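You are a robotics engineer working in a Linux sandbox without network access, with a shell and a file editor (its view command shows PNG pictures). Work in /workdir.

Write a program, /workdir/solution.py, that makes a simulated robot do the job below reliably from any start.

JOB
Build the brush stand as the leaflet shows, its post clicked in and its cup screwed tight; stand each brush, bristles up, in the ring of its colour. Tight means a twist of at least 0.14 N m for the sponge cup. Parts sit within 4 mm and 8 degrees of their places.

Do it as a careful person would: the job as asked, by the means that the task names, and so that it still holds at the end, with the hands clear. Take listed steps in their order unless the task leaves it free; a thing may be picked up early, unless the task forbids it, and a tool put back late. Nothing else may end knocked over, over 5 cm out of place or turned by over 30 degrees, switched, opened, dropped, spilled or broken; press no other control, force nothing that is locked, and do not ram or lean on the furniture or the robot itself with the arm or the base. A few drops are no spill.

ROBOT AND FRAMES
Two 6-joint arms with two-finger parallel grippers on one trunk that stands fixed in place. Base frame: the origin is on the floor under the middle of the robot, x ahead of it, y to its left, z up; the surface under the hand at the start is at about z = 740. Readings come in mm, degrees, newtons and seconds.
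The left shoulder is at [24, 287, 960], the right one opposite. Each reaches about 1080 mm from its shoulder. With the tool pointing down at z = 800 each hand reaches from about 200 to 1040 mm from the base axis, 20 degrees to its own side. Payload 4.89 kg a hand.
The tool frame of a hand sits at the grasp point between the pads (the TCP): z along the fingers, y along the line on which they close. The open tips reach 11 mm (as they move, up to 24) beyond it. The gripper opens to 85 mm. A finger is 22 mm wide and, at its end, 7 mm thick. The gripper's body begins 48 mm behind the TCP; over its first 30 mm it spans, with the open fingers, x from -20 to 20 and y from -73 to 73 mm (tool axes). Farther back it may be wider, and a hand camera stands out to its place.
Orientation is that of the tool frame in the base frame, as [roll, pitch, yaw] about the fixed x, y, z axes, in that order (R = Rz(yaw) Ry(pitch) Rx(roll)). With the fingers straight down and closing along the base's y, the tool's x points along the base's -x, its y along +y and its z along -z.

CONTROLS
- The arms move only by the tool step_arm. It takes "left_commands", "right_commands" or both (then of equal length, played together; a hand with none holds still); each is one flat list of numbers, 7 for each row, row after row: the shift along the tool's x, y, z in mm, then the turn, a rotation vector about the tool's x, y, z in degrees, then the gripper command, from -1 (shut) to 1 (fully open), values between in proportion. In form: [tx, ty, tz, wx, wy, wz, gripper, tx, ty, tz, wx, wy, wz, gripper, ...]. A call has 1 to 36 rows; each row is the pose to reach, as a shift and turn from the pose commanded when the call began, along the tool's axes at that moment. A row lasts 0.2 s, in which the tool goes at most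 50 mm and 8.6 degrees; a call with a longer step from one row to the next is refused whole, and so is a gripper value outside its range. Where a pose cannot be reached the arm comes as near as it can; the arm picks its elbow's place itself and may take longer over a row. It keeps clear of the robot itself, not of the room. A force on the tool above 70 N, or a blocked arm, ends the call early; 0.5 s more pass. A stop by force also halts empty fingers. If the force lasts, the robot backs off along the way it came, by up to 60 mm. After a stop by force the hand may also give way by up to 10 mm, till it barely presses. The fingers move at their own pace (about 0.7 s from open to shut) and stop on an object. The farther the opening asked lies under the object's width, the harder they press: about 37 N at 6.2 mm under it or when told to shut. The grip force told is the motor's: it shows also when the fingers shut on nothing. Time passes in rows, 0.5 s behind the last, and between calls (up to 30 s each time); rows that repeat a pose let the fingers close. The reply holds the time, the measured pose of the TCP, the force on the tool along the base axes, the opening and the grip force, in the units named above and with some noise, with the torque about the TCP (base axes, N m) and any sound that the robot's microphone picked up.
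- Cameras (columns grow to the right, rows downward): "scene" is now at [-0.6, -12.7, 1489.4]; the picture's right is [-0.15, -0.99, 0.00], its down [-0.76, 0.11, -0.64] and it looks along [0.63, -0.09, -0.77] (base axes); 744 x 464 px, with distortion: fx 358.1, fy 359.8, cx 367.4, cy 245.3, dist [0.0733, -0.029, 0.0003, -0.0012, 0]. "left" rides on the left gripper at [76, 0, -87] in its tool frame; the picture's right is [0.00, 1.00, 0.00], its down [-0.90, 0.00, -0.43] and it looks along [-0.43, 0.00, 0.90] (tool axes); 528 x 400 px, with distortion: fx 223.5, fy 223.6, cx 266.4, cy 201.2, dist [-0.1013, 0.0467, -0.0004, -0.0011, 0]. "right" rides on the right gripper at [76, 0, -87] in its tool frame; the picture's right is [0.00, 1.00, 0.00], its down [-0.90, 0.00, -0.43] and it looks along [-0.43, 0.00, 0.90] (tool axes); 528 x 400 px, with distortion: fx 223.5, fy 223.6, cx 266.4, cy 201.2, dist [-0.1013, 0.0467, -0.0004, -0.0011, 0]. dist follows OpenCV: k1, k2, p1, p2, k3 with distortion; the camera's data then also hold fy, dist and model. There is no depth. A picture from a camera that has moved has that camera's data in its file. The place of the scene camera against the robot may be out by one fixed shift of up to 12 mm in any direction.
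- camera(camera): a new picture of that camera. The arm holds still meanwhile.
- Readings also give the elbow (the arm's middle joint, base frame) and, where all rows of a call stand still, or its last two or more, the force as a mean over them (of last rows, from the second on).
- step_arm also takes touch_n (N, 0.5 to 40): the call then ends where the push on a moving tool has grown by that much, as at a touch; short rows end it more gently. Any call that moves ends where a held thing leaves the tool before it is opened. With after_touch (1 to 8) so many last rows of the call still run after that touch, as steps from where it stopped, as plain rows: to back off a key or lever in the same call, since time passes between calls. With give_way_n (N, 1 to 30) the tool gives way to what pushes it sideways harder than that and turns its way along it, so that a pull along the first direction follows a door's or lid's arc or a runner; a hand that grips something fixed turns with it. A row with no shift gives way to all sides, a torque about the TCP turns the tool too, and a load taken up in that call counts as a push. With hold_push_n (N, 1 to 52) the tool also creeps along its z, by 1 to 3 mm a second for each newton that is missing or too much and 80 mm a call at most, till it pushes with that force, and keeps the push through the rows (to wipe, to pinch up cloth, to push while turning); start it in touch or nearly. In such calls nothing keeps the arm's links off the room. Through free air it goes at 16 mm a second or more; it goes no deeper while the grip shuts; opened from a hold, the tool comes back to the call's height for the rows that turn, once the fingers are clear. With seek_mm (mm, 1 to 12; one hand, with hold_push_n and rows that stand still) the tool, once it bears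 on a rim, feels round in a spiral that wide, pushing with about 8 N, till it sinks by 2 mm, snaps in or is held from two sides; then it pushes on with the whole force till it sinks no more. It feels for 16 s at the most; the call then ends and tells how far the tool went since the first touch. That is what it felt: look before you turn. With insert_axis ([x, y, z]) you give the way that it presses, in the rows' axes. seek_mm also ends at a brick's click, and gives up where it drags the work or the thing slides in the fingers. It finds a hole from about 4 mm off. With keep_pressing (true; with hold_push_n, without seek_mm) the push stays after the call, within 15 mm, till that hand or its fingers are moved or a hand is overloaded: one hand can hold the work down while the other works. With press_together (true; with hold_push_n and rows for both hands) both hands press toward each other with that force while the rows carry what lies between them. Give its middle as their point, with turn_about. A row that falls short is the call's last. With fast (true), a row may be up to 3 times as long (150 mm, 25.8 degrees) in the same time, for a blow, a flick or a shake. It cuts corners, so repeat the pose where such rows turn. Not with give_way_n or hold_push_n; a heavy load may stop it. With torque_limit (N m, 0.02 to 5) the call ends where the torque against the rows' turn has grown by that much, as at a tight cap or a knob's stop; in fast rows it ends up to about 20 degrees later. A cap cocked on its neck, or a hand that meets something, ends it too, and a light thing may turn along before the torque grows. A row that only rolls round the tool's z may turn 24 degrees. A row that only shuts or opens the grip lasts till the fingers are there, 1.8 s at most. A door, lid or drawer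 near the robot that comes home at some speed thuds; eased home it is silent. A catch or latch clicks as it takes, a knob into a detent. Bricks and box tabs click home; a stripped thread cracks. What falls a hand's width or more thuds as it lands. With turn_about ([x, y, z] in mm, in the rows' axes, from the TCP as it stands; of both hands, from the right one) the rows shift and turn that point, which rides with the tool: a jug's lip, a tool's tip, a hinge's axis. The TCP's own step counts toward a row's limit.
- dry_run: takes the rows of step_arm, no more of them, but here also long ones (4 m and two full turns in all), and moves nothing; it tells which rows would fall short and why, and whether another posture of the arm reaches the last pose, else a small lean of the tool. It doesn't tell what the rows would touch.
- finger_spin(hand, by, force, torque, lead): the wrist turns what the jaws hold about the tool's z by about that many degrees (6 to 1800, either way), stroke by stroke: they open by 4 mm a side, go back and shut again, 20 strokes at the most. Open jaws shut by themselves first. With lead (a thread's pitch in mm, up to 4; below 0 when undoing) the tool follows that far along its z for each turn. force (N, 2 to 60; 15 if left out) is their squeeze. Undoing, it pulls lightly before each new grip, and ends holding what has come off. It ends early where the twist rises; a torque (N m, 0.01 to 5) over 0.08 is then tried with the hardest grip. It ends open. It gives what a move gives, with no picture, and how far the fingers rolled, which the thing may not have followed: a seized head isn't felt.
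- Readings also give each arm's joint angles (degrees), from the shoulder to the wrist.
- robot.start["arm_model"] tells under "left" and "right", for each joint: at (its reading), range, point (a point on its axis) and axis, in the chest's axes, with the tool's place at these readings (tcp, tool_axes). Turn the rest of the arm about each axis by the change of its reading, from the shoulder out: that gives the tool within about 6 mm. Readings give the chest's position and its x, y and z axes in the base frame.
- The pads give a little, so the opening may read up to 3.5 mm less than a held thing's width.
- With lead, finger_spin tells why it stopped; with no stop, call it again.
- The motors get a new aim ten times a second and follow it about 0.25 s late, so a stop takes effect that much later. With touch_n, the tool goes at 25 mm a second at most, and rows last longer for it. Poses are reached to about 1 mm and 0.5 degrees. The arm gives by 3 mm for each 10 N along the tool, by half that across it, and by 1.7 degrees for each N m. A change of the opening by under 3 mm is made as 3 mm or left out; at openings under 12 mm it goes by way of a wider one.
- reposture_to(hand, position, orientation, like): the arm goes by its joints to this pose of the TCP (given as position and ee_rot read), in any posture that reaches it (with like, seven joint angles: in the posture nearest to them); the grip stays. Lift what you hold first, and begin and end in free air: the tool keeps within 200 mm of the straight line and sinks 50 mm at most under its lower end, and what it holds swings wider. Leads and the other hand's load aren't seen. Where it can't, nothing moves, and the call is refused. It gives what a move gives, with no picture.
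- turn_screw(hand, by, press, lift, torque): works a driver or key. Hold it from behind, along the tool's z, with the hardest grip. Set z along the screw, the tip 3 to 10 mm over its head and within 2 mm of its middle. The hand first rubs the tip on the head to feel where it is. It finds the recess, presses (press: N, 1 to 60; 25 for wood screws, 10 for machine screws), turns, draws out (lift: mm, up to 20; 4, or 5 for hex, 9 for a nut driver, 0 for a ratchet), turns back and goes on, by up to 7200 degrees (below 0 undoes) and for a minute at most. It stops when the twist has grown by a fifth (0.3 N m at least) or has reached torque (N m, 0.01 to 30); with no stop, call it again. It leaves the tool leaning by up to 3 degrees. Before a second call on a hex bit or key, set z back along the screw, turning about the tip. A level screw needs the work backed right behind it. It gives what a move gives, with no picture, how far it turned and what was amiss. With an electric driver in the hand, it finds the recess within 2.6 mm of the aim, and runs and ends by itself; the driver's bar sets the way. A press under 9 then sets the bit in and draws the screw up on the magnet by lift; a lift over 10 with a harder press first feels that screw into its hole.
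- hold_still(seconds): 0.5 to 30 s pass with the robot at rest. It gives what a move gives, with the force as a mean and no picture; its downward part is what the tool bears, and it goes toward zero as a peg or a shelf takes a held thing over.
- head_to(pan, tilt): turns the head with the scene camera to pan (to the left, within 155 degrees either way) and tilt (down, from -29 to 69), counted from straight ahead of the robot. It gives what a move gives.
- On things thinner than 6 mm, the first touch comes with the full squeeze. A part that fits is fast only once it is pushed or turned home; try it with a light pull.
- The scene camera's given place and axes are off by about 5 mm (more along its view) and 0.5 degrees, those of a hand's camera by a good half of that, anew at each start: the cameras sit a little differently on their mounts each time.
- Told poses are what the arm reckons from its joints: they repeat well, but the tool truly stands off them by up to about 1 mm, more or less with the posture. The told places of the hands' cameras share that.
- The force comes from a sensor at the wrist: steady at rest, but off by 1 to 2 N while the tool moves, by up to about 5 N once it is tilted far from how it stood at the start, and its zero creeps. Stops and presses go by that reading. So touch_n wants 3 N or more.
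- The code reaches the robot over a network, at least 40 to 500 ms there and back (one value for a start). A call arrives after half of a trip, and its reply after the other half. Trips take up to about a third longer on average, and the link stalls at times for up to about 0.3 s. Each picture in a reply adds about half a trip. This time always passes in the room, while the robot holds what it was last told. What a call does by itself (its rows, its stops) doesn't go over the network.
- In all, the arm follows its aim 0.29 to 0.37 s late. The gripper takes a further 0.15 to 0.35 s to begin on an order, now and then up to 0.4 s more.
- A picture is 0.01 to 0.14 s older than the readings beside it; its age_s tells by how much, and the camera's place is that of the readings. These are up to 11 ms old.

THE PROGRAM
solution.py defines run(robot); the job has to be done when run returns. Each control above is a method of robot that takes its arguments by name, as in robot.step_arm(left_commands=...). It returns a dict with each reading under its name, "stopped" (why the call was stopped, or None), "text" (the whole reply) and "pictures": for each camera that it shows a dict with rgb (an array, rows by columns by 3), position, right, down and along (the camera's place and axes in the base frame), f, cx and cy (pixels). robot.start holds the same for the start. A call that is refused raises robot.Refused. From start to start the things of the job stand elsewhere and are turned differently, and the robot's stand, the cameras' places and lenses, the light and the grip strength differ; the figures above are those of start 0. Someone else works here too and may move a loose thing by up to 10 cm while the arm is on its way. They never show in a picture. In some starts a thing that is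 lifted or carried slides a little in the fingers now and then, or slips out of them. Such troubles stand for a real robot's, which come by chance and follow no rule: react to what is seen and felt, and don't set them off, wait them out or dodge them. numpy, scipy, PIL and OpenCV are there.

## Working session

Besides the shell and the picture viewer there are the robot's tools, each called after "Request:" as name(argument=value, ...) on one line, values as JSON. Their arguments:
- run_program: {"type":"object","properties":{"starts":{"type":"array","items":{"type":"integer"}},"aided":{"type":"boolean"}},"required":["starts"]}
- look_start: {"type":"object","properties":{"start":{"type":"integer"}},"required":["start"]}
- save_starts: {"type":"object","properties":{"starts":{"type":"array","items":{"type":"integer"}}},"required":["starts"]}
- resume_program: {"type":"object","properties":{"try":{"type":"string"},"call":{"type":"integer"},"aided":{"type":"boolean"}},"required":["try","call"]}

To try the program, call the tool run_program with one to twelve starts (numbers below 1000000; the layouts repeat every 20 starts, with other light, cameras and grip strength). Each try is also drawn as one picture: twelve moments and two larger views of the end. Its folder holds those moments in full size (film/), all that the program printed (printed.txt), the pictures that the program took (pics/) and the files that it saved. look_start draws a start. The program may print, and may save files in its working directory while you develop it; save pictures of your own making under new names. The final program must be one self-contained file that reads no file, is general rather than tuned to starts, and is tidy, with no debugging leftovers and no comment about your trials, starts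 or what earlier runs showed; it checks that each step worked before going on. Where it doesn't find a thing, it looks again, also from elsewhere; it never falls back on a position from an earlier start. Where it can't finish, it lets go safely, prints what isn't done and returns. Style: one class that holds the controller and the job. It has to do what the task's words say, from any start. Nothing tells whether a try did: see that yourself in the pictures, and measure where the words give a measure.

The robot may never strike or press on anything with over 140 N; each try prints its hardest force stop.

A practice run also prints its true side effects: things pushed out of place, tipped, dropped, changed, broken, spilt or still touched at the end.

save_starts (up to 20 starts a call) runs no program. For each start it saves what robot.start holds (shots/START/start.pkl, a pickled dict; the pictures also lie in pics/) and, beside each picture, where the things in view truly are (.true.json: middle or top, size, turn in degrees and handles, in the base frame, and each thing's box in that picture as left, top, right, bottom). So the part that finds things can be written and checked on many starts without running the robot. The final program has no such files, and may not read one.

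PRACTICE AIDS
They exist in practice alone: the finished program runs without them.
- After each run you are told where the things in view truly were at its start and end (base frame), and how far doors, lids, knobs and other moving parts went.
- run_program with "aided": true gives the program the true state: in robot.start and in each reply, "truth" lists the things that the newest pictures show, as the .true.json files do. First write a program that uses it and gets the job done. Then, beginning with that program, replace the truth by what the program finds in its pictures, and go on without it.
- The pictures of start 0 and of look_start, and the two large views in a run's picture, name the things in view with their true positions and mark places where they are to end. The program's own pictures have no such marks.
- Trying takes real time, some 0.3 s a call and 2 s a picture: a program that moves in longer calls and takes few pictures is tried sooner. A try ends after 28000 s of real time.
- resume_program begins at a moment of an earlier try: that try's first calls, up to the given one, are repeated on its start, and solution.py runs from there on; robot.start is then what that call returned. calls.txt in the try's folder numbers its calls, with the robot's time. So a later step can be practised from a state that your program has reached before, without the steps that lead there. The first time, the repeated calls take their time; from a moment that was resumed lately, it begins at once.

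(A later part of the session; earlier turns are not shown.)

```bash
cd /workdir && cat dev/wrap.py dev/e12.py dev/off.py dev/show.py dev/sum.sh dev/ed.py
```

```text
# ---- development wrapper
import pickle as _pk, time as _time, traceback as _tb, os as _os
np.set_printoptions(precision=1, suppress=True, linewidth=200)
_TN = {'post': 'gold post', 'disc': 'guide disc', 'cup': 'sponge cup', 'egg': 'blending egg', 'foot': 'marble foot', 'board': 'parts board', 'block': 'brush block'}
class Dev(BrushStand):
    def __init__(self, robot):
        super().__init__(robot); self.lf = open('log.txt', 'w'); self.n = 0; self.t0 = _time.time(); self.depth = 0; self.truth = {}; self.tag = ''
        self.note(robot.start)
    def note(self, r):
        for t in r.get('truth', []) or []: self.truth[t['name']] = (t, self.state['t'])
    def say(self, *a):
        print('%6.1f' % self.state['t'], ' ' * self.depth, *a, file=self.lf, flush=True)
    def call(self, control, **kw):
        r = super().call(control, **kw); self.note(r)
        ex = [l[:170] for l in r['text'].split('\n') if l.startswith(('heard', 'fingers', 'felt', 'seek', 'went'))]
        h = self.h = 'left' if 'left_commands' in kw else 'right' if 'right_commands' in kw else kw.get('hand', getattr(self, 'h', 'left'))
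        o = {k: v for k, v in kw.items() if 'commands' not in k and k != 'insert_axis'}
        if control not in ('camera', 'dry_run'):
            S = self.state
            self.say('.', control[:4], h[0], np.array(S[h + '_position']), tool_angles(h, self.tool(h)), 'F', np.array(S[h + '_contact_force']), 'g', S[h + '_opening'], S[h + '_grasp_force'], o or '', (r['stopped'] or '').replace('the force on the tool changed by as much as was asked; the commanded pose now lies on the row', 'TOUCH' + ' ' * 99)[:110].strip(), ex or '')
            if 'seek_mm' in kw or control == 'finger_spin': self.say('   ', [l[:300] for l in r['text'].split('\n') if not l.startswith(('t:', 'left_', 'right_', 'chest', 'head'))])
        return r
    def view(self, camera, picture):
        self.n += 1
        _os.makedirs('v', exist_ok=True)
        pic = dict(picture); pic['rgb'] = cv2.imencode('.png', np.ascontiguousarray(picture['rgb']))[1]
        _pk.dump({'pic': pic, 'read': {k: v for k, v in self.state.items() if k not in ('pictures', 'text', 'arm_model')}, 'mount': self.mounts[camera], 'camera': camera, 'poses': dict(self.poses), 'done': list(self.done), 'tag': self.tag,
                  'truth': {k: v[0] for k, v in self.truth.items() if self.state['t'] - v[1] < 1}, 'held': {h: v and (v.name, v.frame) for h, v in self.held.items()}}, open('v/%03d.pkl' % self.n, 'wb'))
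        self.say('* view', self.n, camera)
        self.last = super().view(camera, picture); return self.last
    def err(self, name, frame=None):
        frame = self.poses.get(name) if frame is None else frame
        if frame is None: return 'none'
        t = [v for k, v in self.truth.items() if k == _TN.get(name, name) or (name in BRUSHES and k.startswith(name + ' '))]
        c = carry(frame, middle_of(name) + (4 * X if name in ('foot', 'disc') else 0))
        out = '%s %s yaw %.1f tilt %.1f' % (name, c, yaw_of(frame), tilt_of(frame))
        if t: out += ' | err %s yaw %.1f tilt %s%s' % (c - t[0][0]['centre'], t[0][0]['yaw'] + 90, t[0][0]['tilt'], ' (old)' if self.state['t'] - t[0][1] > 3 else '')
        return out
def _trace(name):
    inner = getattr(BrushStand, name, None)
    if inner is None: return
    def outer(self, *a, **k):
        sa = [x for x in a if isinstance(x, (str, int, float)) or (isinstance(x, list) and x and isinstance(x[0], str))]
        old = self.tag; self.tag = name + ' ' + ' '.join(map(str, sa)); self.say('>', name, *sa); self.depth += 1; t = _time.process_time()
        h0 = name == 'check_grip' and self.held[a[0]].frame
        try:
            r = inner(self, *a, **k)
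        except Exception as e:
            self.depth -= 1; self.tag = old; self.say('!', name, repr(e)); raise
        self.depth -= 1; self.tag = old
        names = [x for x in sa if isinstance(x, str) and x in SHAPES] + [y for x in sa if isinstance(x, list) for y in x]
        if name in ('find_stand', 'check_stand'): names = ['foot'] + ['disc'] * ('disc' in self.done)
        if name == 'find_brushes': names = ['block']
        if name == 'check_grip' and self.held[a[0]]:
            h = self.held[a[0]]; self.say('  held', h.frame[:3, 3], h.frame[:3, 2] * 57.3, self.err(h.name, self.tool(a[0]) @ h.frame))
            if gap(h0, h.frame) > 0: self.say('  CORRECTED', h.name, (self.tool(a[0]) @ (h.frame - h0))[:3, 3], 'turn %.1f' % angle_between(h0, h.frame), 'was', self.err(h.name, self.tool(a[0]) @ h0).split('|')[-1])
        if name == 'unseen': self.say('  score', [(n, round(float(likeness([a[2]], self.shown(n, self.seat(n)), self.seat(n))), 2)) for n in a[1]]); names = []
        if name == 'sightings': self.say('  ', [(round(float(s), 2), np.round(carry(f, middle_of(n))).astype(int).tolist(), int(tilt_of(f))) for s, n, f in r]); return r
        if name == 'choose_grasp': self.say('  ', [(round(w.cost, 2), tool_angles(a[0], w.tool), w.opening) for w in r or []]); names = []; 
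        self.say("<", name, r if isinstance(r, (bool, np.bool_, float, list)) and name != "choose_grasp" else '', 'cpu %.1f' % (_time.process_time() - t), *[('\n' + ' ' * 12 if len(names) > 1 else '') + self.err(n) for n in names if n in self.poses])
        return r
    setattr(Dev, name, outer)
for _n in 'calibrate sightings search find measure find_stand locate find_brushes find_parts install take choose_grasp insert check_grip check_stand click screw release unseen recover put_down put_back press_home let_go study pin_down fetch'.split(): _trace(_n)
def _experiment(job): job.run()
def run(robot):
    global _lk
    job = Dev(robot)
    try: _experiment(job)
    except Exception:
        job.say(_tb.format_exc()); print(_tb.format_exc()[-90:])
    _pk.dump({k: getattr(job, k) for k in ('poses', 'done', 'mounts', 'openings')}, open('end.pkl', 'wb'))
    print('real %.0f cpu %.0f' % (_time.time() - job.t0, _time.process_time()))
# drop experiment: DROPS brushes are let go in mid carry
RECOVER = True
NDROP = 2
def _experiment(job):
    rng = np.random.default_rng(int(job.robot.start['pictures']['scene']['rgb'].sum()) % 100000)
    drops = {n: int(rng.integers(2, 17)) for n in rng.choice(BRUSH_ORDER, NDROP, replace=False)}
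    st = SimpleNamespace(rows=0)
    play0, persist0 = job.play, job.persist
    def play(hand, poses, **o):
        held = job.held[hand]
        if held and held.name in drops and job.tag.startswith('insert'):
            k = drops[held.name] - st.rows; st.rows += len(poses)
            if k < len(poses) or o:
                k = max(0, min(k, len(poses) - 1)); drops.pop(held.name); st.rows = 0
                rows = job.commands(hand, poses + [poses[-1]] * 3)
                for i in range(k, len(poses) + 3): rows[hand + '_commands'][7 * i + 6] = -0.2
                job.call('step_arm', **rows); job.aims[hand] = job.tool(hand)
                job.say('DROP', held.name, 'tip at', (poses[k] @ held.frame)[:3, 3])
                st.at = (poses[k] @ held.frame)[:3, 3]
                return play0(hand, [job.aims[hand]] * 2)
        return play0(hand, poses, **o)
    job.play = play
    def persist(hand, name):
        if RECOVER or name not in drops: return persist0(hand, name)
        try: job.install(hand, name)
        except RuntimeError as e:
            if name in drops:
                job.say('other trouble', e); drops.pop(name); job.recover(hand, name, False); return persist0(hand, name)
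            job.get_clear(hand); n0 = job.n + 1
            job.sweep(hand, st.at)
            key = [k for k in job.truth if k.startswith(name + ' ')][0]; t, when = job.truth[key]
            c = np.array(t['centre'])
            job.look_from(hand, [facing(c, 260, yaw, 25) for yaw in (-60, 0, 60)])
            t, when = job.truth[key]
            job.say('LANDED', name, n0, job.n, t, 'age %.0f' % (job.state['t'] - when))
            print(name, 'from', (st.at - job.poses['foot'][:3, 3]).round(), 'to', (np.array(t['centre']) - job.poses['foot'][:3, 3]).round(), 'tilt', t['tilt'])
            job.done.append(name); job.poses[name] = pose()
    job.persist = persist
    if RECOVER: return job.run()
    job.survey()
    for hand, names in (("left", PARTS), ("right", BRUSH_ORDER)):
        for name in names: job.persist(hand, name)
        job.park(hand)
import sys,pickle,json,time,glob,numpy as np,cv2
np.set_printoptions(precision=2,suppress=True,linewidth=170)
exec(open('/workdir/src/a_head.py').read()+open('/workdir/src/b_see.py').read()+open('/workdir/src/c_class.py').read())
def toolpose(r,h): return pose(r[h+'_position'],Rotation.from_euler('xyz',r[h+'_ee_rot'],degrees=True).as_matrix())
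def hands(r): return [(toolpose(r,h),r[h+'_opening']) for h in HANDS]
def draw(view,items,S=2,mask=True,crop=None):
    im=view.rgb.copy()
    if mask: im[...,2]+=60*(1-view.seen)
    im=cv2.resize(np.clip(im,0,255).astype(np.uint8),None,fx=S,fy=S,interpolation=cv2.INTER_CUBIC)
    for n,T in items:
        if n in('table','leaflet') or carry(inverse(view.frame),carry(T,SHAPES[n].points))[:,2].min()<10: continue
        for p in SHAPES[n].pieces:
            h=cv2.convexHull(project(view,carry(T,p.points)))
            cv2.polylines(im,[((np.clip(h,-3000,3000)+.5)*S*16-8).astype(np.int32)],True,(0,255,255),1,cv2.LINE_AA,4)
    if crop is not None:
        c=((project(view,crop[0])+.5)*S).astype(int); r=int(crop[1]*S); im=cv2.getRectSubPix(im,(2*r,2*r),(float(c[0]),float(c[1])))
    return im[::-1,::-1].copy() if view.rgb.shape[1]==528 else im
def sheet(ims,cols,f='pics/a.png'):
    h=max(i.shape[0] for i in ims);w=max(i.shape[1] for i in ims); W=np.zeros((h*((len(ims)+cols-1)//cols),w*cols,3),np.uint8)
    for k,i in enumerate(ims): W[k//cols*h:k//cols*h+i.shape[0],k%cols*w:k%cols*w+i.shape[1]]=i
    cv2.imwrite('/workdir/'+f,W[...,::-1])
def label(im,t):
    cv2.putText(im,t,(3,14),0,.45,(0,0,0),3); cv2.putText(im,t,(3,14),0,.45,(255,255,0),1); return im
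def load(run,n):
    d=pickle.load(open(sorted(glob.glob(f'/workdir/runs/{run}*'))[0]+'/v/%03d.pkl'%n,'rb')); d['pic']['rgb']=cv2.imdecode(d['pic']['rgb'],1)
    v=make_view(d['pic'],d['mount'],hands(d['read'])); v.d=d; return v
def items(v):
    return list(v.d['poses'].items())+[(x[0],toolpose(v.d['read'],h)@x[1]) for h,x in v.d['held'].items() if x]
TN = {'post': 'gold post', 'disc': 'guide disc', 'cup': 'sponge cup', 'egg': 'blending egg', 'foot': 'marble foot', 'board': 'parts board', 'block': 'brush block'}
def true_of(T,name):
    return next((t for t in T if t['name']==TN.get(name,name) or (name in BRUSHES and t['name'].startswith(name+' '))),None)
def job_of(v):
    j=BrushStand(SimpleNamespace(start=v.d['read'])); j.poses=dict(v.d['poses']); j.done=list(v.d['done'])
    j.held={h:x and SimpleNamespace(name=x[0],frame=x[1]) for h,x in v.d['held'].items()}; return j
# show.py RUN SCALE COLS n n n  (negative scale: no overlay)
exec(open('/workdir/dev/off.py').read())
S=float(sys.argv[2]); ims=[]
for a in sys.argv[4:]:
    run,n=(a.split(':') if ':' in a else (sys.argv[1],a)); v=load(run,int(n))
    ims.append(label(draw(v,items(v) if S>0 else [],S=abs(S),mask=S>0),f"{run}:{n} {v.d['tag']}"))
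sheet(ims,int(sys.argv[3]))
#!/bin/bash
# sum.sh RUN : one compact line per start
for d in /workdir/runs/$1_start*; do echo -n "${d##*start}: "; grep -E "held \[|CORRECTED|! install|! recover|! put_back|heard|'seek_mm'" $d/log.txt | sed -e 's/  */ /g' -e 's/^ *\([0-9]*\)\.[0-9] held \[[^]]*\] \[[^]]*\] \([a-z]*\)[a-z ]*\[.*| err \[ *\([^]]*\)\] yaw.*tilt \([0-9]*\).*/\2(\3 t\4)/' -e 's/\. [a-z]* .*heard:/HEARD/' -e 's/\. step.*seek_mm.*/SEEK/' -e 's/! install RuntimeError//' -e 's/ t0)/)/' -e 's/ yaw [-0-9.]* tilt/ t/' | grep -v "HEARD snap" | awk -F'[( )]' '/^[a-z]*\(/{if (($2*$2+$3*$3+$4*$4)<6.3 && ($1=="egg" || $5!~/t[2-9]$|t[0-9][0-9]$/)) next} {print}' | cut -c1-100 | tr '\n' ';'; echo; done
class Ed:
    def __init__(s,f): s.f='/workdir/'+f; s.c=open(s.f).read()
    def rep(s,a,b,n=1):
        assert s.c.count(a)==n,(s.c.count(a),a); s.c=s.c.replace(a,b); return s
    def method(s,name,new):
        c=s.c; i=c.index('    def %s('%name); j=min(x for x in (c.find('\n    def ',i+5),c.find('\n    # ',i+5),c.find('\n\ndef run',i)) if x>0)
        s.c=c[:i]+new.strip('\n')+('\n' if new.strip() else '')+c[j+(0 if new.strip() else 1):]; return s
    def func(s,name,new):
        c=s.c; i=c.index('\ndef %s('%name)+1; j=c.find('\n\n\n',i); j=len(c) if j<0 else j+3
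        s.c=c[:i]+(new.strip('\n')+('\n\n\n' if j<len(c) else '\n') if new.strip() else '')+c[j:]; return s
    def save(s): open(s.f,'w').write(s.c)
```

```bash
cd /workdir && cp -r src src_025 && ls runs | tail -12 && for s in 160 162 163 166 167 171 172 176; do echo "== $s"; grep -E "DROP|! |> find |> recover|> put_down|> unseen right$" runs/025_start$s/log.txt | sed -e 's/  */ /g' | cut -c1-130 | grep -E "DROP|! install|! recover" | head -30; done
```

```text
024_start147
024_start151
024_start152
024_start156
025_start160
025_start162
025_start163
025_start166
025_start167
025_start171
025_start172
025_start176
== 160
 368.1 ! install RuntimeError('the cup left the fingers')
 437.3 ! install RuntimeError('there is no free way to take the cup')
 562.4 ! install RuntimeError('there is no free way to take the cup')
 722.6 ! install RuntimeError('there is no free way to take the cup')
 852.4 ! install RuntimeError('there is no free way to take the cup')
 937.8 ! install RuntimeError('there is no free way to take the cup')
1050.9 ! install RuntimeError('there is no free way to take the cup')
1164.4 ! install RuntimeError('there is no free way to take the cup')
1303.9 ! install RuntimeError('there is no free way to take the cup')
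1416.6 ! install RuntimeError('there is no free way to take the cup')
== 162
 590.4 DROP purple tip at [ 539.8 -182.9 929.4]
 592.2 ! install RuntimeError('the purple left the fingers')
 923.5 ! install RuntimeError('the purple does not go in')
1203.2 DROP red tip at [526.1 11.8 949.5]
1205.2 ! install RuntimeError('the red left the fingers')
1850.0 ! install RuntimeError('there is no free way to take the yellow')
2175.6 ! install RuntimeError('the yellow was not found')
2544.2 ! install RuntimeError('there is no free way to take the yellow')
2938.6 ! install RuntimeError('there is no free way to take the yellow')
3027.7 ! install RuntimeError('there is no free way to take the yellow')
3090.2 ! install RuntimeError('the yellow is not where it was')
3144.9 ! install RuntimeError('the yellow is not where it was')
3198.0 ! install RuntimeError('the yellow is not where it was')
3328.8 ! install RuntimeError('there is no free way to take the yellow')
3612.6 ! install RuntimeError('the yellow was not found')
3987.1 ! install RuntimeError('the yellow was not found')
4378.5 ! install RuntimeError('there is no free way to take the yellow')
4467.8 ! install RuntimeError('there is no free way to take the yellow')
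4532.4 ! install RuntimeError('the yellow is not where it was')
4589.1 ! install RuntimeError('the yellow is not where it was')
4639.9 ! install RuntimeError('the yellow is not where it was')
== 163
 533.0 DROP purple tip at [730.3 -50.8 929.5]
 534.7 ! install RuntimeError('the purple left the fingers')
 666.1 ! install RuntimeError('step_arm was refused: row 2 steps farther than a row can; nothing moved')
 668.5 ! recover RuntimeError('step_arm was refused: row 2 steps farther than a row can; nothing moved')
 671.1 ! recover RuntimeError('step_arm was refused: row 2 steps farther than a row can; nothing moved')
 812.7 DROP green tip at [ 657. -305.4 929.5]
 814.6 ! install RuntimeError('the green left the fingers')
1725.9 ! install RuntimeError('the yellow was not found')
1934.2 ! install RuntimeError('there is no free way to take the yellow')
2275.0 ! install RuntimeError('the yellow was not found')
2795.2 ! install RuntimeError('there is no free way to take the yellow')
3105.2 ! install RuntimeError('the yellow was not found')
3326.9 ! install RuntimeError('the yellow was not found')
3655.3 ! install RuntimeError('the yellow was not found')
3965.2 ! install RuntimeError('there is no free way to take the yellow')
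4049.6 ! install RuntimeError('there is no free way to take the yellow')
4404.9 ! install RuntimeError('there is no free way to take the yellow')
4485.3 ! install RuntimeError('there is no free way to take the yellow')
4545.5 ! install RuntimeError('the yellow is not where it was')
4594.2 ! install RuntimeError('the yellow is not where it was')
4644.4 ! install RuntimeError('the yellow is not where it was')
== 166
 625.6 DROP red tip at [ 569.8 -270.3 949.5]
 627.3 ! install RuntimeError('the red left the fingers')
1004.6 DROP orange tip at [ 498.3 -365.9 849.6]
1006.4 ! install RuntimeError('the orange left the fingers')
1117.3 ! install RuntimeError('the orange is not where it was')
1184.7 ! install RuntimeError('the orange is not where it was')
1300.9 ! install RuntimeError('the orange is not where it was')
1370.7 ! install RuntimeError('the orange is not where it was')
1812.8 ! install RuntimeError('the yellow was not found')
== 167
 753.9 DROP pink tip at [566.4 70.9 929.5]
 755.8 ! install RuntimeError('the pink left the fingers')
1062.2 DROP orange tip at [ 567.4 -101.3 849.5]
1064.1 ! install RuntimeError('the orange left the fingers')
== 171
 531.8 DROP purple tip at [733.4 -48.8 929.5]
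 533.8 ! install RuntimeError('the purple left the fingers')
 863.1 ! install RuntimeError('the purple is not where it was')
 914.2 ! install RuntimeError('the purple is not where it was')
1139.1 ! install RuntimeError('the purple is not where it was')
1190.4 ! install RuntimeError('the purple is not where it was')
1276.3 ! install RuntimeError('the purple is not where it was')
1405.3 ! install RuntimeError('the purple does not go in')
1495.0 ! install RuntimeError('the purple is not where it was')
1730.2 ! install RuntimeError('the purple is not where it was')
1781.0 ! install RuntimeError('the purple is not where it was')
1822.5 ! install RuntimeError('the green is not where it was')
1897.0 ! install RuntimeError('the green is not where it was')
1972.1 ! install RuntimeError('the green is not where it was')
2126.6 ! install RuntimeError('the green is not where it was')
2201.6 ! install RuntimeError('the green is not where it was')
2259.1 ! install RuntimeError('the green is not where it was')
2344.7 ! install RuntimeError('the green is not where it was')
2427.3 ! install RuntimeError('the green is not where it was')
2823.2 ! install RuntimeError('the green is not seen in its place')
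2945.5 ! install RuntimeError('the red is not where it was')
3006.6 ! install RuntimeError('the red is not where it was')
3067.1 ! install RuntimeError('the red is not where it was')
3259.1 ! install RuntimeError('the red is not where it was')
3322.0 ! install RuntimeError('the red is not where it was')
3344.0 ! install RuntimeError('the red is not where it was')
3445.6 ! install RuntimeError('the red is not where it was')
3549.1 ! install RuntimeError('the red is not where it was')
3700.0 ! install RuntimeError('there is no free way to take the red')
3823.6 ! install RuntimeError('the red was not found')
== 172
 517.4 DROP purple tip at [ 601.8 -141.8 929.5]
 519.2 ! install RuntimeError('the purple left the fingers')
 917.6 ! install RuntimeError('the purple was not found')
1352.3 DROP yellow tip at [ 572. -120. 949.7]
1354.1 ! install RuntimeError('the yellow left the fingers')
1840.6 ! install RuntimeError('the yellow was not found')
2156.2 ! install RuntimeError('the yellow is not where it was')
2458.6 ! install RuntimeError('the yellow is not where it was')
2509.8 ! install RuntimeError('the yellow is not where it was')
2530.9 ! install RuntimeError('the yellow is not where it was')
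2580.1 ! install RuntimeError('the yellow is not where it was')
2630.7 ! install RuntimeError('the yellow is not where it was')
== 176
 594.1 DROP red tip at [ 566.9 -309.8 949.5]
 595.8 ! install RuntimeError('the red left the fingers')
 910.9 DROP orange tip at [ 494. -366. 849.5]
 912.5 ! install RuntimeError('the orange left the fingers')
1019.3 ! install RuntimeError('the orange is not where it was')
1084.1 ! install RuntimeError('the orange is not where it was')
1195.4 ! install RuntimeError('the orange is not where it was')
1264.5 ! install RuntimeError('the orange is not where it was')
1304.5 ! install RuntimeError('the orange is not where it was')
1369.0 ! install RuntimeError('the orange is not where it was')
```

```bash
cd /workdir && for s in 162 163 166 167 176; do echo "== $s"; awk '/> unseen right$/{c++} {l[NR]=$0} END{}' runs/025_start$s/log.txt; grep -n -A22 -E "^ *[0-9.]+  > unseen right" runs/025_start$s/log.txt | grep -E "view|score|< unseen" | head -8 | cut -c1-260; done
```

```text
== 162
1802-1742.4   * view 176 right
1805-1748.3   * view 177 right
1810-1758.1   * view 178 right
1814-1768.2   * view 179 right
1815-1768.2    score [('egg', 0.69), ('purple', 0.0), ('green', 0.0), ('yellow', 0.24), ('red', -0.02), ('teal', 0.05), ('pink', 0.03), ('white', 0.23), ('orange', 0.26), ('blue', 0.24)]
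1816-1768.2  < unseen ['yellow'] cpu 0.5
3001-3265.5   * view 376 right
3003-3270.1   * view 377 right
== 163
1607-1456.3   * view 166 right
1610-1462.0   * view 167 right
1613-1468.3   * view 168 right
1616-1476.3   * view 169 right
1617-1476.3    score [('egg', 0.71), ('purple', 0.08), ('green', 0.18), ('yellow', 0.23), ('red', -0.03), ('teal', 0.07), ('pink', -0.03), ('white', 0.0), ('orange', 0.23), ('blue', 0.25)]
1618-1476.3  < unseen ['yellow'] cpu 0.4
3169-3386.8   * view 477 right
3171-3391.0   * view 478 right
== 166
1882-1525.8   * view 203 right
1884-1529.1   * view 204 right
1887-1534.3   * view 205 right
1890-1541.2   * view 206 right
1891-1541.2    score [('egg', 0.7), ('purple', 0.04), ('green', 0.12), ('yellow', 0.23), ('red', -0.01), ('teal', 0.08), ('pink', 0.04), ('white', -0.0), ('orange', 0.19), ('blue', 0.21)]
1892-1541.2  < unseen ['yellow'] cpu 0.5
2219-1862.3   * view 270 right
2221-1865.6   * view 271 right
== 167
1516-1292.3   * view 155 right
1518-1296.3   * view 156 right
1521-1302.2   * view 157 right
1522-1302.2    score [('egg', 0.7), ('purple', 0.0), ('green', 0.05), ('yellow', 0.28), ('red', -0.01), ('teal', 0.09), ('pink', 0.07), ('white', -0.02), ('orange', 0.3), ('blue', 0.25)]
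1523-1302.2  < unseen [] cpu 0.4
== 176
1980-1541.8   * view 210 right
1982-1545.0   * view 211 right
1985-1550.2   * view 212 right
1988-1556.8   * view 213 right
1989-1556.8    score [('egg', 0.72), ('purple', 0.15), ('green', 0.2), ('yellow', 0.28), ('red', -0.02), ('teal', 0.06), ('pink', -0.02), ('white', 0.0), ('orange', 0.26), ('blue', 0.23)]
1990-1556.8  < unseen [] cpu 0.4
```

```bash
cd /workdir && python3 dev/show.py 025_start162 1.2 3 175 176 177 178 179
```

```text
(no output)
```

View /workdir/pics/a.png

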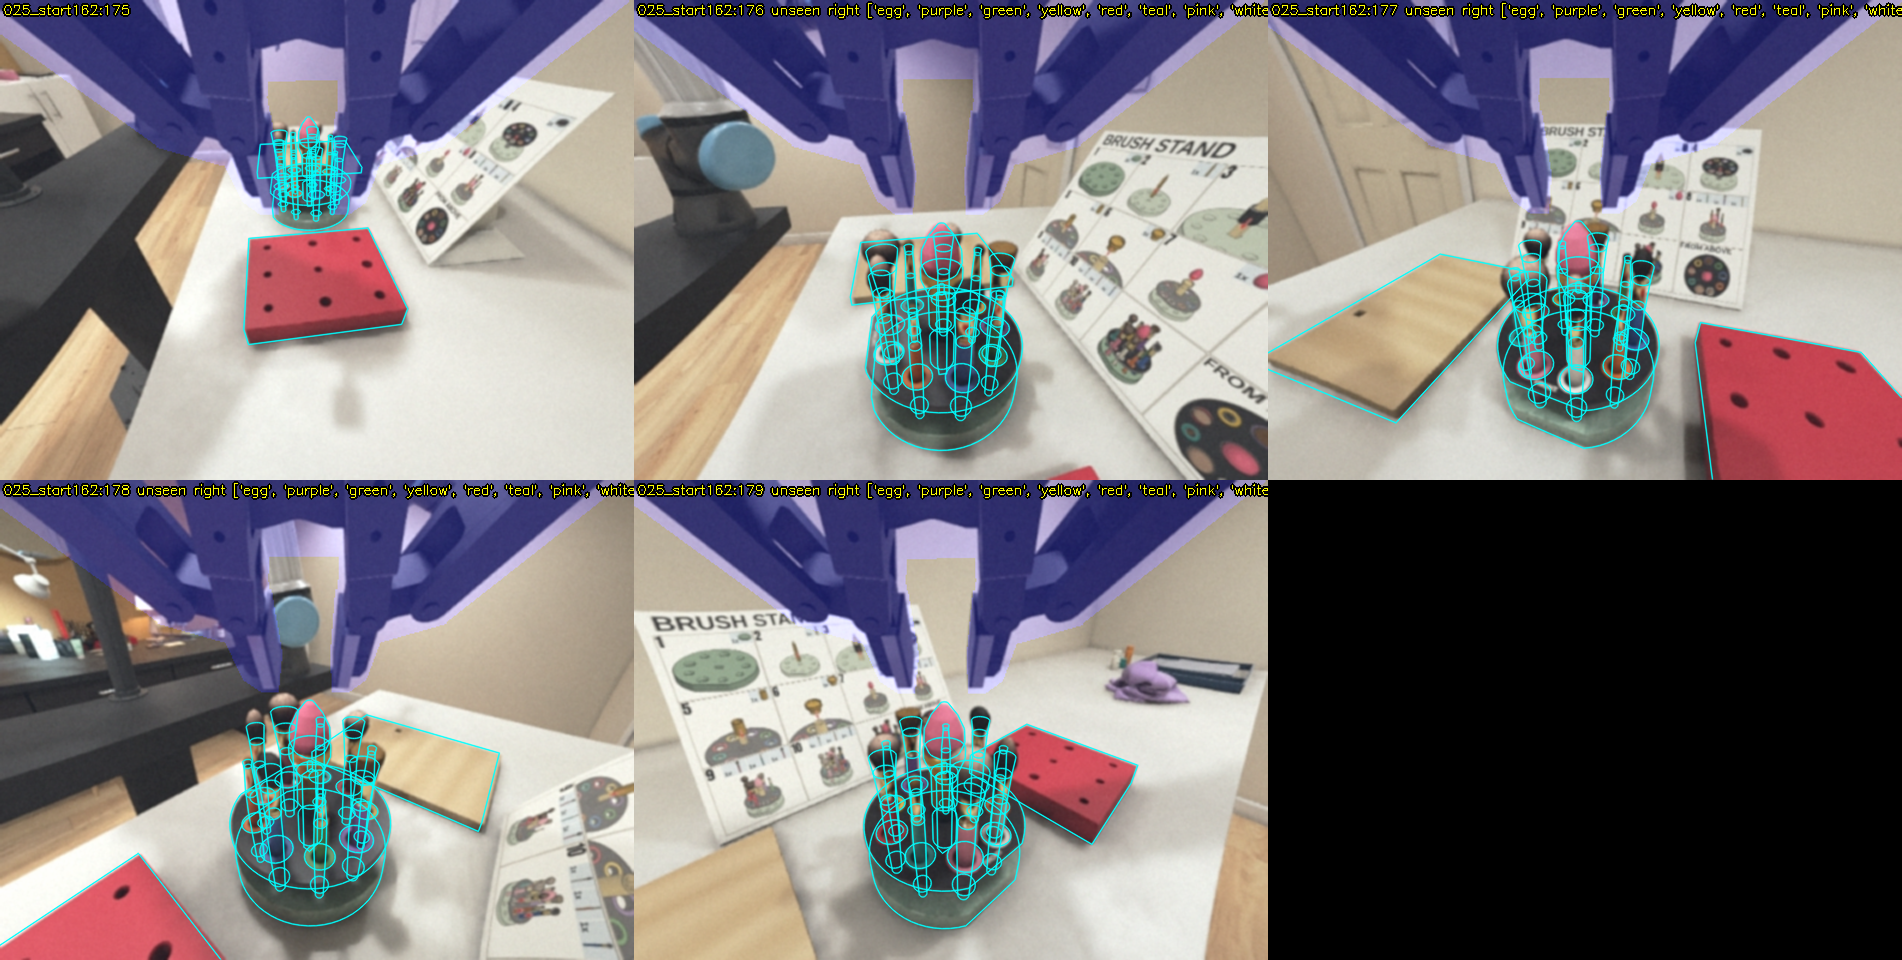

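```bash
cd /workdir && sed -n 1816,2330p runs/025_start162/log.txt | grep -vE " \. |\* view|> sightings|> measure" | cut -c1-220 | head -70
```

```text
1768.2  < unseen ['yellow'] cpu 0.5
1776.6  > install right yellow
1776.6   > fetch right yellow
1776.6    > find right yellow
1794.5        [(0.41, [717, 73, 910], 55), (0.4, [717, 73, 909], 55), (0.36, [725, 73, 903], 122), (0.36, [761, 65, 877], 125)]
1794.5     > study right yellow
1815.9      > pin_down yellow
1815.9          []
1815.9      < pin_down False cpu 1.8
1815.9     < study False cpu 1.9
1815.9     > study right yellow
1836.9      > pin_down yellow
1836.9          []
1836.9      < pin_down False cpu 1.9
1836.9     < study False cpu 2.0
1836.9     > study right yellow
1850.0      > pin_down yellow
1850.0          [(0.62, [581, 25, 855], 17), (0.53, [511, 36, 831], 88), (0.32, [530, 28, 853], 88)]
1850.0      < pin_down True cpu 1.4 yellow [581.2  25.1 855.1] yaw -67.1 tilt 17.8 | err [ 15.2 -13.9  37.1] yaw 229.0 tilt 2
1850.0     < study True cpu 1.6 yellow [581.2  25.1 855.1] yaw -67.1 tilt 17.8 | err [ 15.2 -13.9  37.1] yaw 229.0 tilt 2
1850.0    < find True cpu 8.8 yellow [581.2  25.1 855.1] yaw -67.1 tilt 17.8 | err [ 15.2 -13.9  37.1] yaw 229.0 tilt 2
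1850.0    > take right yellow
1850.0     > choose_grasp right yellow
1850.0        []
1850.0     < choose_grasp  cpu 0.3
1850.0    < take  cpu 0.3 yellow [581.2  25.1 855.1] yaw -67.1 tilt 17.8 | err [ 15.2 -13.9  37.1] yaw 229.0 tilt 2
1850.0    > choose_grasp right yellow
1850.0       []
1850.0    < choose_grasp  cpu 1.1
1850.0    > choose_grasp right yellow
1850.0       []
1850.0    < choose_grasp  cpu 0.5
1850.0    > choose_grasp right yellow
1850.0       []
1850.0    < choose_grasp  cpu 0.8
1850.0    > choose_grasp right yellow
1850.0       []
1850.0    < choose_grasp  cpu 1.1
1850.0    > choose_grasp right yellow
1850.0       []
1850.0    < choose_grasp  cpu 0.1
1850.0    > choose_grasp right yellow
1850.0       []
1850.0    < choose_grasp  cpu 1.1
1850.0    > take right yellow
1850.0    < take  cpu 0.0 yellow [581.2  25.1 855.1] yaw -67.1 tilt 17.8 | err [ 15.2 -13.9  37.1] yaw 229.0 tilt 2
1850.0   ! fetch RuntimeError('there is no free way to take the yellow')
1850.0  ! install RuntimeError('there is no free way to take the yellow')
1850.0  > recover right yellow False
1882.7   > find_stand left
1894.9    > locate disc ['foot', 'post', 'black sleeve', 'gold sleeve', 'cup', 'egg', 'purple', 'green', 'red', 'teal', 'pink', 'white', 'orange', 'blue']
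1894.9    < locate  cpu 0.8 
            disc [521.4   1.1 808. ] yaw -1.3 tilt 0.0 | err [-1.6  1.1  0. ] yaw -2.0 tilt 0 
            foot [521.4   1.1 751. ] yaw -1.3 tilt 0.0 | err [-1.6  0.1  0. ] yaw 1.0 tilt 0 
            post [517.4   1.2 806.5] yaw -1.3 tilt 0.0 | err [-1.6  0.2 -0.5] yaw 1.0 tilt 0 
            black sleeve [517.4   1.2 780. ] yaw -1.3 tilt 0.0 | err [-1.6  0.2  0. ] yaw 240.0 tilt 0 
            gold sleeve [517.4   1.2 838. ] yaw -1.3 tilt 0.0 | err [-1.6  0.2  0. ] yaw 159.0 tilt 0 
            cup [517.4   1.2 872. ] yaw -1.3 tilt 0.0 | err [-1.6  0.2  0. ] yaw 169.0 tilt 0 
            egg [517.4   1.2 904. ] yaw -1.3 tilt 0.0 | err [-0.6 -0.8  0. ] yaw -14.0 tilt 0 
            purple [577.4  -0.2 825.5] yaw -1.3 tilt 0.0 | err [-2.6 -1.2 -0.5] yaw 90.0 tilt 0 
            green [562.5 -38.4 815.5] yaw -1.3 tilt 0.0 | err [-1.5 -0.4 -0.5] yaw 49.0 tilt 1 
            red [529.1  60.  827.5] yaw -1.3 tilt 0.0 | err [-3.9  4.  -0.5] yaw 5.0 tilt 5 
            teal [488.6  53.8 820.5] yaw -1.3 tilt 0.0 | err [-0.4  0.8  0.5] yaw -1.0 tilt 1 
            pink [461.5  23.  832.5] yaw -1.3 tilt 0.0 | err [-0.5  2.   0.5] yaw 45.0 tilt 0 
            white [460.5 -18.1 829.5] yaw -1.3 tilt 0.0 | err [-1.5  1.9 -0.5] yaw 75.0 tilt 0 
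            orange [486.2 -50.1 815.5] yaw -1.3 tilt 0.0 | err [-2.8  0.9 -0.5] yaw 121.0 tilt 1 
            blue [526.5 -58.1 827.5] yaw -1.3 tilt 0.0 | err [-2.5  0.9 -0.5] yaw 92.0 tilt 0
1894.9   < find_stand  cpu 0.9 
            foot [521.4   1.1 751. ] yaw -1.3 tilt 0.0 | err [-1.6  0.1  0. ] yaw 1.0 tilt 0 
            disc [521.4   1.1 808. ] yaw -1.3 tilt 0.0 | err [-1.6  1.1  0. ] yaw -2.0 tilt 0
```

```bash
cd /workdir && awk '$1>1000 && $1<1460' runs/025_start166/log.txt | grep -vE " \. |> sightings|> measure" | cut -c1-200 | head -120
```

```text
1004.6    DROP orange tip at [ 498.3 -365.9  849.6]
1006.4   ! insert RuntimeError('the orange left the fingers')
1006.4  ! install RuntimeError('the orange left the fingers')
1006.4  > recover right orange False
1015.3   > find_stand left
1020.5    * view 127 left
1023.8    * view 128 left
1023.8    > locate disc ['foot', 'post', 'black sleeve', 'gold sleeve', 'cup', 'egg', 'purple', 'green', 'yellow', 'red', 'teal', 'pink', 'white']
1023.8    < locate  cpu 1.1 
1023.8   < find_stand  cpu 1.2 
1031.3   > find_brushes right ['blue']
1037.7    * view 129 right
1040.7    * view 130 right
1043.5    * view 131 right
1043.5    > locate block
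1043.5    < locate  cpu 0.1 block [ 566.6 -379.4  758. ] yaw 1.9 tilt 0.0 | err [-0.4 -0.4  0. ] yaw 2.0 tilt 0
1043.5   < find_brushes  cpu 0.3 block [ 566.6 -379.4  758. ] yaw 1.9 tilt 0.0 | err [-0.4 -0.4  0. ] yaw 2.0 tilt 0
1043.5   * view 132 right
1043.5   > unseen right ['orange']
1047.7    * view 133 right
1052.2    * view 134 right
1057.4    * view 135 right
1065.6    * view 136 right
1065.6     score [('orange', 0.0)]
1065.6   < unseen ['orange'] cpu 0.3
1065.6   > find right orange
1070.0    * view 137 right
1072.0    * view 138 right
1074.5    * view 139 right
1076.5    * view 140 right
1076.5       [(1.12, [496, -369, 842], 0), (1.11, [496, -369, 843], 0)]
1076.5    > study right orange
1084.6     * view 141 right
1087.8     * view 142 right
1091.0     * view 143 right
1091.0     > pin_down orange
1091.0         [(1.22, [496, -369, 844], 0), (1.19, [496, -369, 844], 0), (1.16, [496, -369, 844], 0), (0.93, [496, -369, 858], 0), (0.81, [496, -370, 813], 179), (0.52, [525, -188, 842], 108)]
1091.0     < pin_down True cpu 2.2 orange [ 495.8 -369.1  843.7] yaw 130.9 tilt 0.1 | err [ 0.8 -0.1 -2.3] yaw 39.0 tilt 0
1091.0    < study True cpu 2.4 orange [ 495.8 -369.1  843.7] yaw 130.9 tilt 0.1 | err [ 0.8 -0.1 -2.3] yaw 39.0 tilt 0
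1091.0   < find True cpu 6.1 orange [ 495.8 -369.1  843.7] yaw 130.9 tilt 0.1 | err [ 0.8 -0.1 -2.3] yaw 39.0 tilt 0
1091.0  < recover  cpu 8.1 orange [ 495.8 -369.1  843.7] yaw 130.9 tilt 0.1 | err [ 0.8 -0.1 -2.3] yaw 39.0 tilt 0
1091.0  > install right orange
1091.0   > fetch right orange
1091.0    > study right orange
1100.1     * view 144 right
1103.4     * view 145 right
1106.7     * view 146 right
1106.7     > pin_down orange
1106.7         [(1.17, [496, -369, 844], 0), (1.15, [496, -369, 844], 0), (1.13, [496, -369, 842], 0), (0.8, [496, -369, 858], 0), (0.74, [496, -370, 817], 178), (0.55, [526, -188, 840], 94)]
1106.7     < pin_down True cpu 2.3 orange [ 495.7 -369.4  843.9] yaw 98.3 tilt 0.2 | err [ 0.7 -0.4 -2.1] yaw 39.0 tilt 0
1106.7    < study True cpu 2.5 orange [ 495.7 -369.4  843.9] yaw 98.3 tilt 0.2 | err [ 0.7 -0.4 -2.1] yaw 39.0 tilt 0
1106.7    > take right orange
1106.7     > choose_grasp right orange
1106.7        [(np.float64(0.03), array([-21.5,  45.1,  -0.2]), 35.0), (np.float64(0.11), array([105.,  45.,   0.]), 35.0)]
1106.7     < choose_grasp  cpu 2.5
1117.3     * view 147 right
1117.3     < measure True cpu 0.1 orange [ 505.2 -372.8  843.9] yaw 98.3 tilt 0.2 | err [10.2 -3.8 -2.1] yaw 39.0 tilt 0
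1117.3    ! take RuntimeError('the orange is not where it was')
1117.3   ! fetch RuntimeError('the orange is not where it was')
1117.3  ! install RuntimeError('the orange is not where it was')
1117.3  > recover right orange False
1128.1   > find_stand left
1133.3    * view 148 left
1136.6    * view 149 left
1136.6    > locate disc ['foot', 'post', 'black sleeve', 'gold sleeve', 'cup', 'egg', 'purple', 'green', 'yellow', 'red', 'teal', 'pink', 'white']
1136.6    < locate  cpu 1.0 
1136.6   < find_stand  cpu 1.1 
1144.0   > find_brushes right ['blue']
1150.4    * view 150 right
1153.4    * view 151 right
1157.6    * view 152 right
1157.6    > locate block
1157.6    < locate  cpu 0.2 block [ 566.4 -379.3  758. ] yaw 1.8 tilt 0.0 | err [-0.6 -0.3  0. ] yaw 2.0 tilt 0
1157.6   < find_brushes  cpu 0.4 block [ 566.4 -379.3  758. ] yaw 1.8 tilt 0.0 | err [-0.6 -0.3  0. ] yaw 2.0 tilt 0
1157.6  < recover  cpu 1.6 orange [ 505.2 -372.8  843.9] yaw 98.3 tilt 0.2 | err [10.2 -3.8 -2.1] yaw 39.0 tilt 0
1157.6  > install right orange
1157.6   > fetch right orange
1157.6    > study right orange
1165.1     * view 153 right
1169.7     * view 154 right
1172.9     * view 155 right
1172.9     > pin_down orange
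1172.9         [(1.18, [496, -369, 845], 0), (1.13, [496, -369, 840], 0), (0.97, [496, -370, 807], 179), (0.82, [496, -369, 857], 0)]
1172.9     < pin_down True cpu 2.2 orange [ 496.  -369.2  844.6] yaw 147.9 tilt 0.3 | err [ 1.  -0.2 -1.4] yaw 39.0 tilt 0
1172.9    < study True cpu 2.4 orange [ 496.  -369.2  844.6] yaw 147.9 tilt 0.3 | err [ 1.  -0.2 -1.4] yaw 39.0 tilt 0
1172.9    > take right orange
1172.9     > choose_grasp right orange
1172.9        [(np.float64(0.04), array([-32.1,  45.3,  -0. ]), 35.0), (np.float64(0.11), array([105.,  45.,  -0.]), 35.0)]
1172.9     < choose_grasp  cpu 2.7
1184.7     * view 156 right
1184.7     < measure True cpu 0.1 orange [ 502.  -373.2  844.6] yaw 147.9 tilt 0.3 | err [ 7.  -4.2 -1.4] yaw 39.0 tilt 0
1184.7    ! take RuntimeError('the orange is not where it was')
1184.7   ! fetch RuntimeError('the orange is not where it was')
1184.7  ! install RuntimeError('the orange is not where it was')
1184.7  > recover right orange True
1197.0   > find_stand left
1202.2    * view 157 left
1205.5    * view 158 left
1205.5    > locate disc ['foot', 'post', 'black sleeve', 'gold sleeve', 'cup', 'egg', 'purple', 'green', 'yellow', 'red', 'teal', 'pink', 'white']
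1205.5    < locate  cpu 1.1 
1205.5   < find_stand  cpu 1.2 
1213.1   > find_brushes right ['blue']
1219.5    * view 159 right
1222.6    * view 160 right
1225.4    * view 161 right
1225.4    > locate block
1225.4    < locate  cpu 0.1 block [ 566.4 -379.3  758. ] yaw 1.8 tilt 0.0 | err [-0.6 -0.3  0. ] yaw 2.0 tilt 0
1225.4   < find_brushes  cpu 0.4 block [ 566.4 -379.3  758. ] yaw 1.8 tilt 0.0 | err [-0.6 -0.3  0. ] yaw 2.0 tilt 0
1225.4   * view 162 right
1225.4   > unseen right ['orange']
1229.6    * view 163 right
1232.8    * view 164 right
1238.0    * view 165 right
1244.8    * view 166 right
1244.8     score [('orange', -0.01)]
1244.8   < unseen ['orange'] cpu 0.3
1244.8   > find right orange
1249.7    * view 167 right
1251.7    * view 168 right
1255.5    * view 169 right
```

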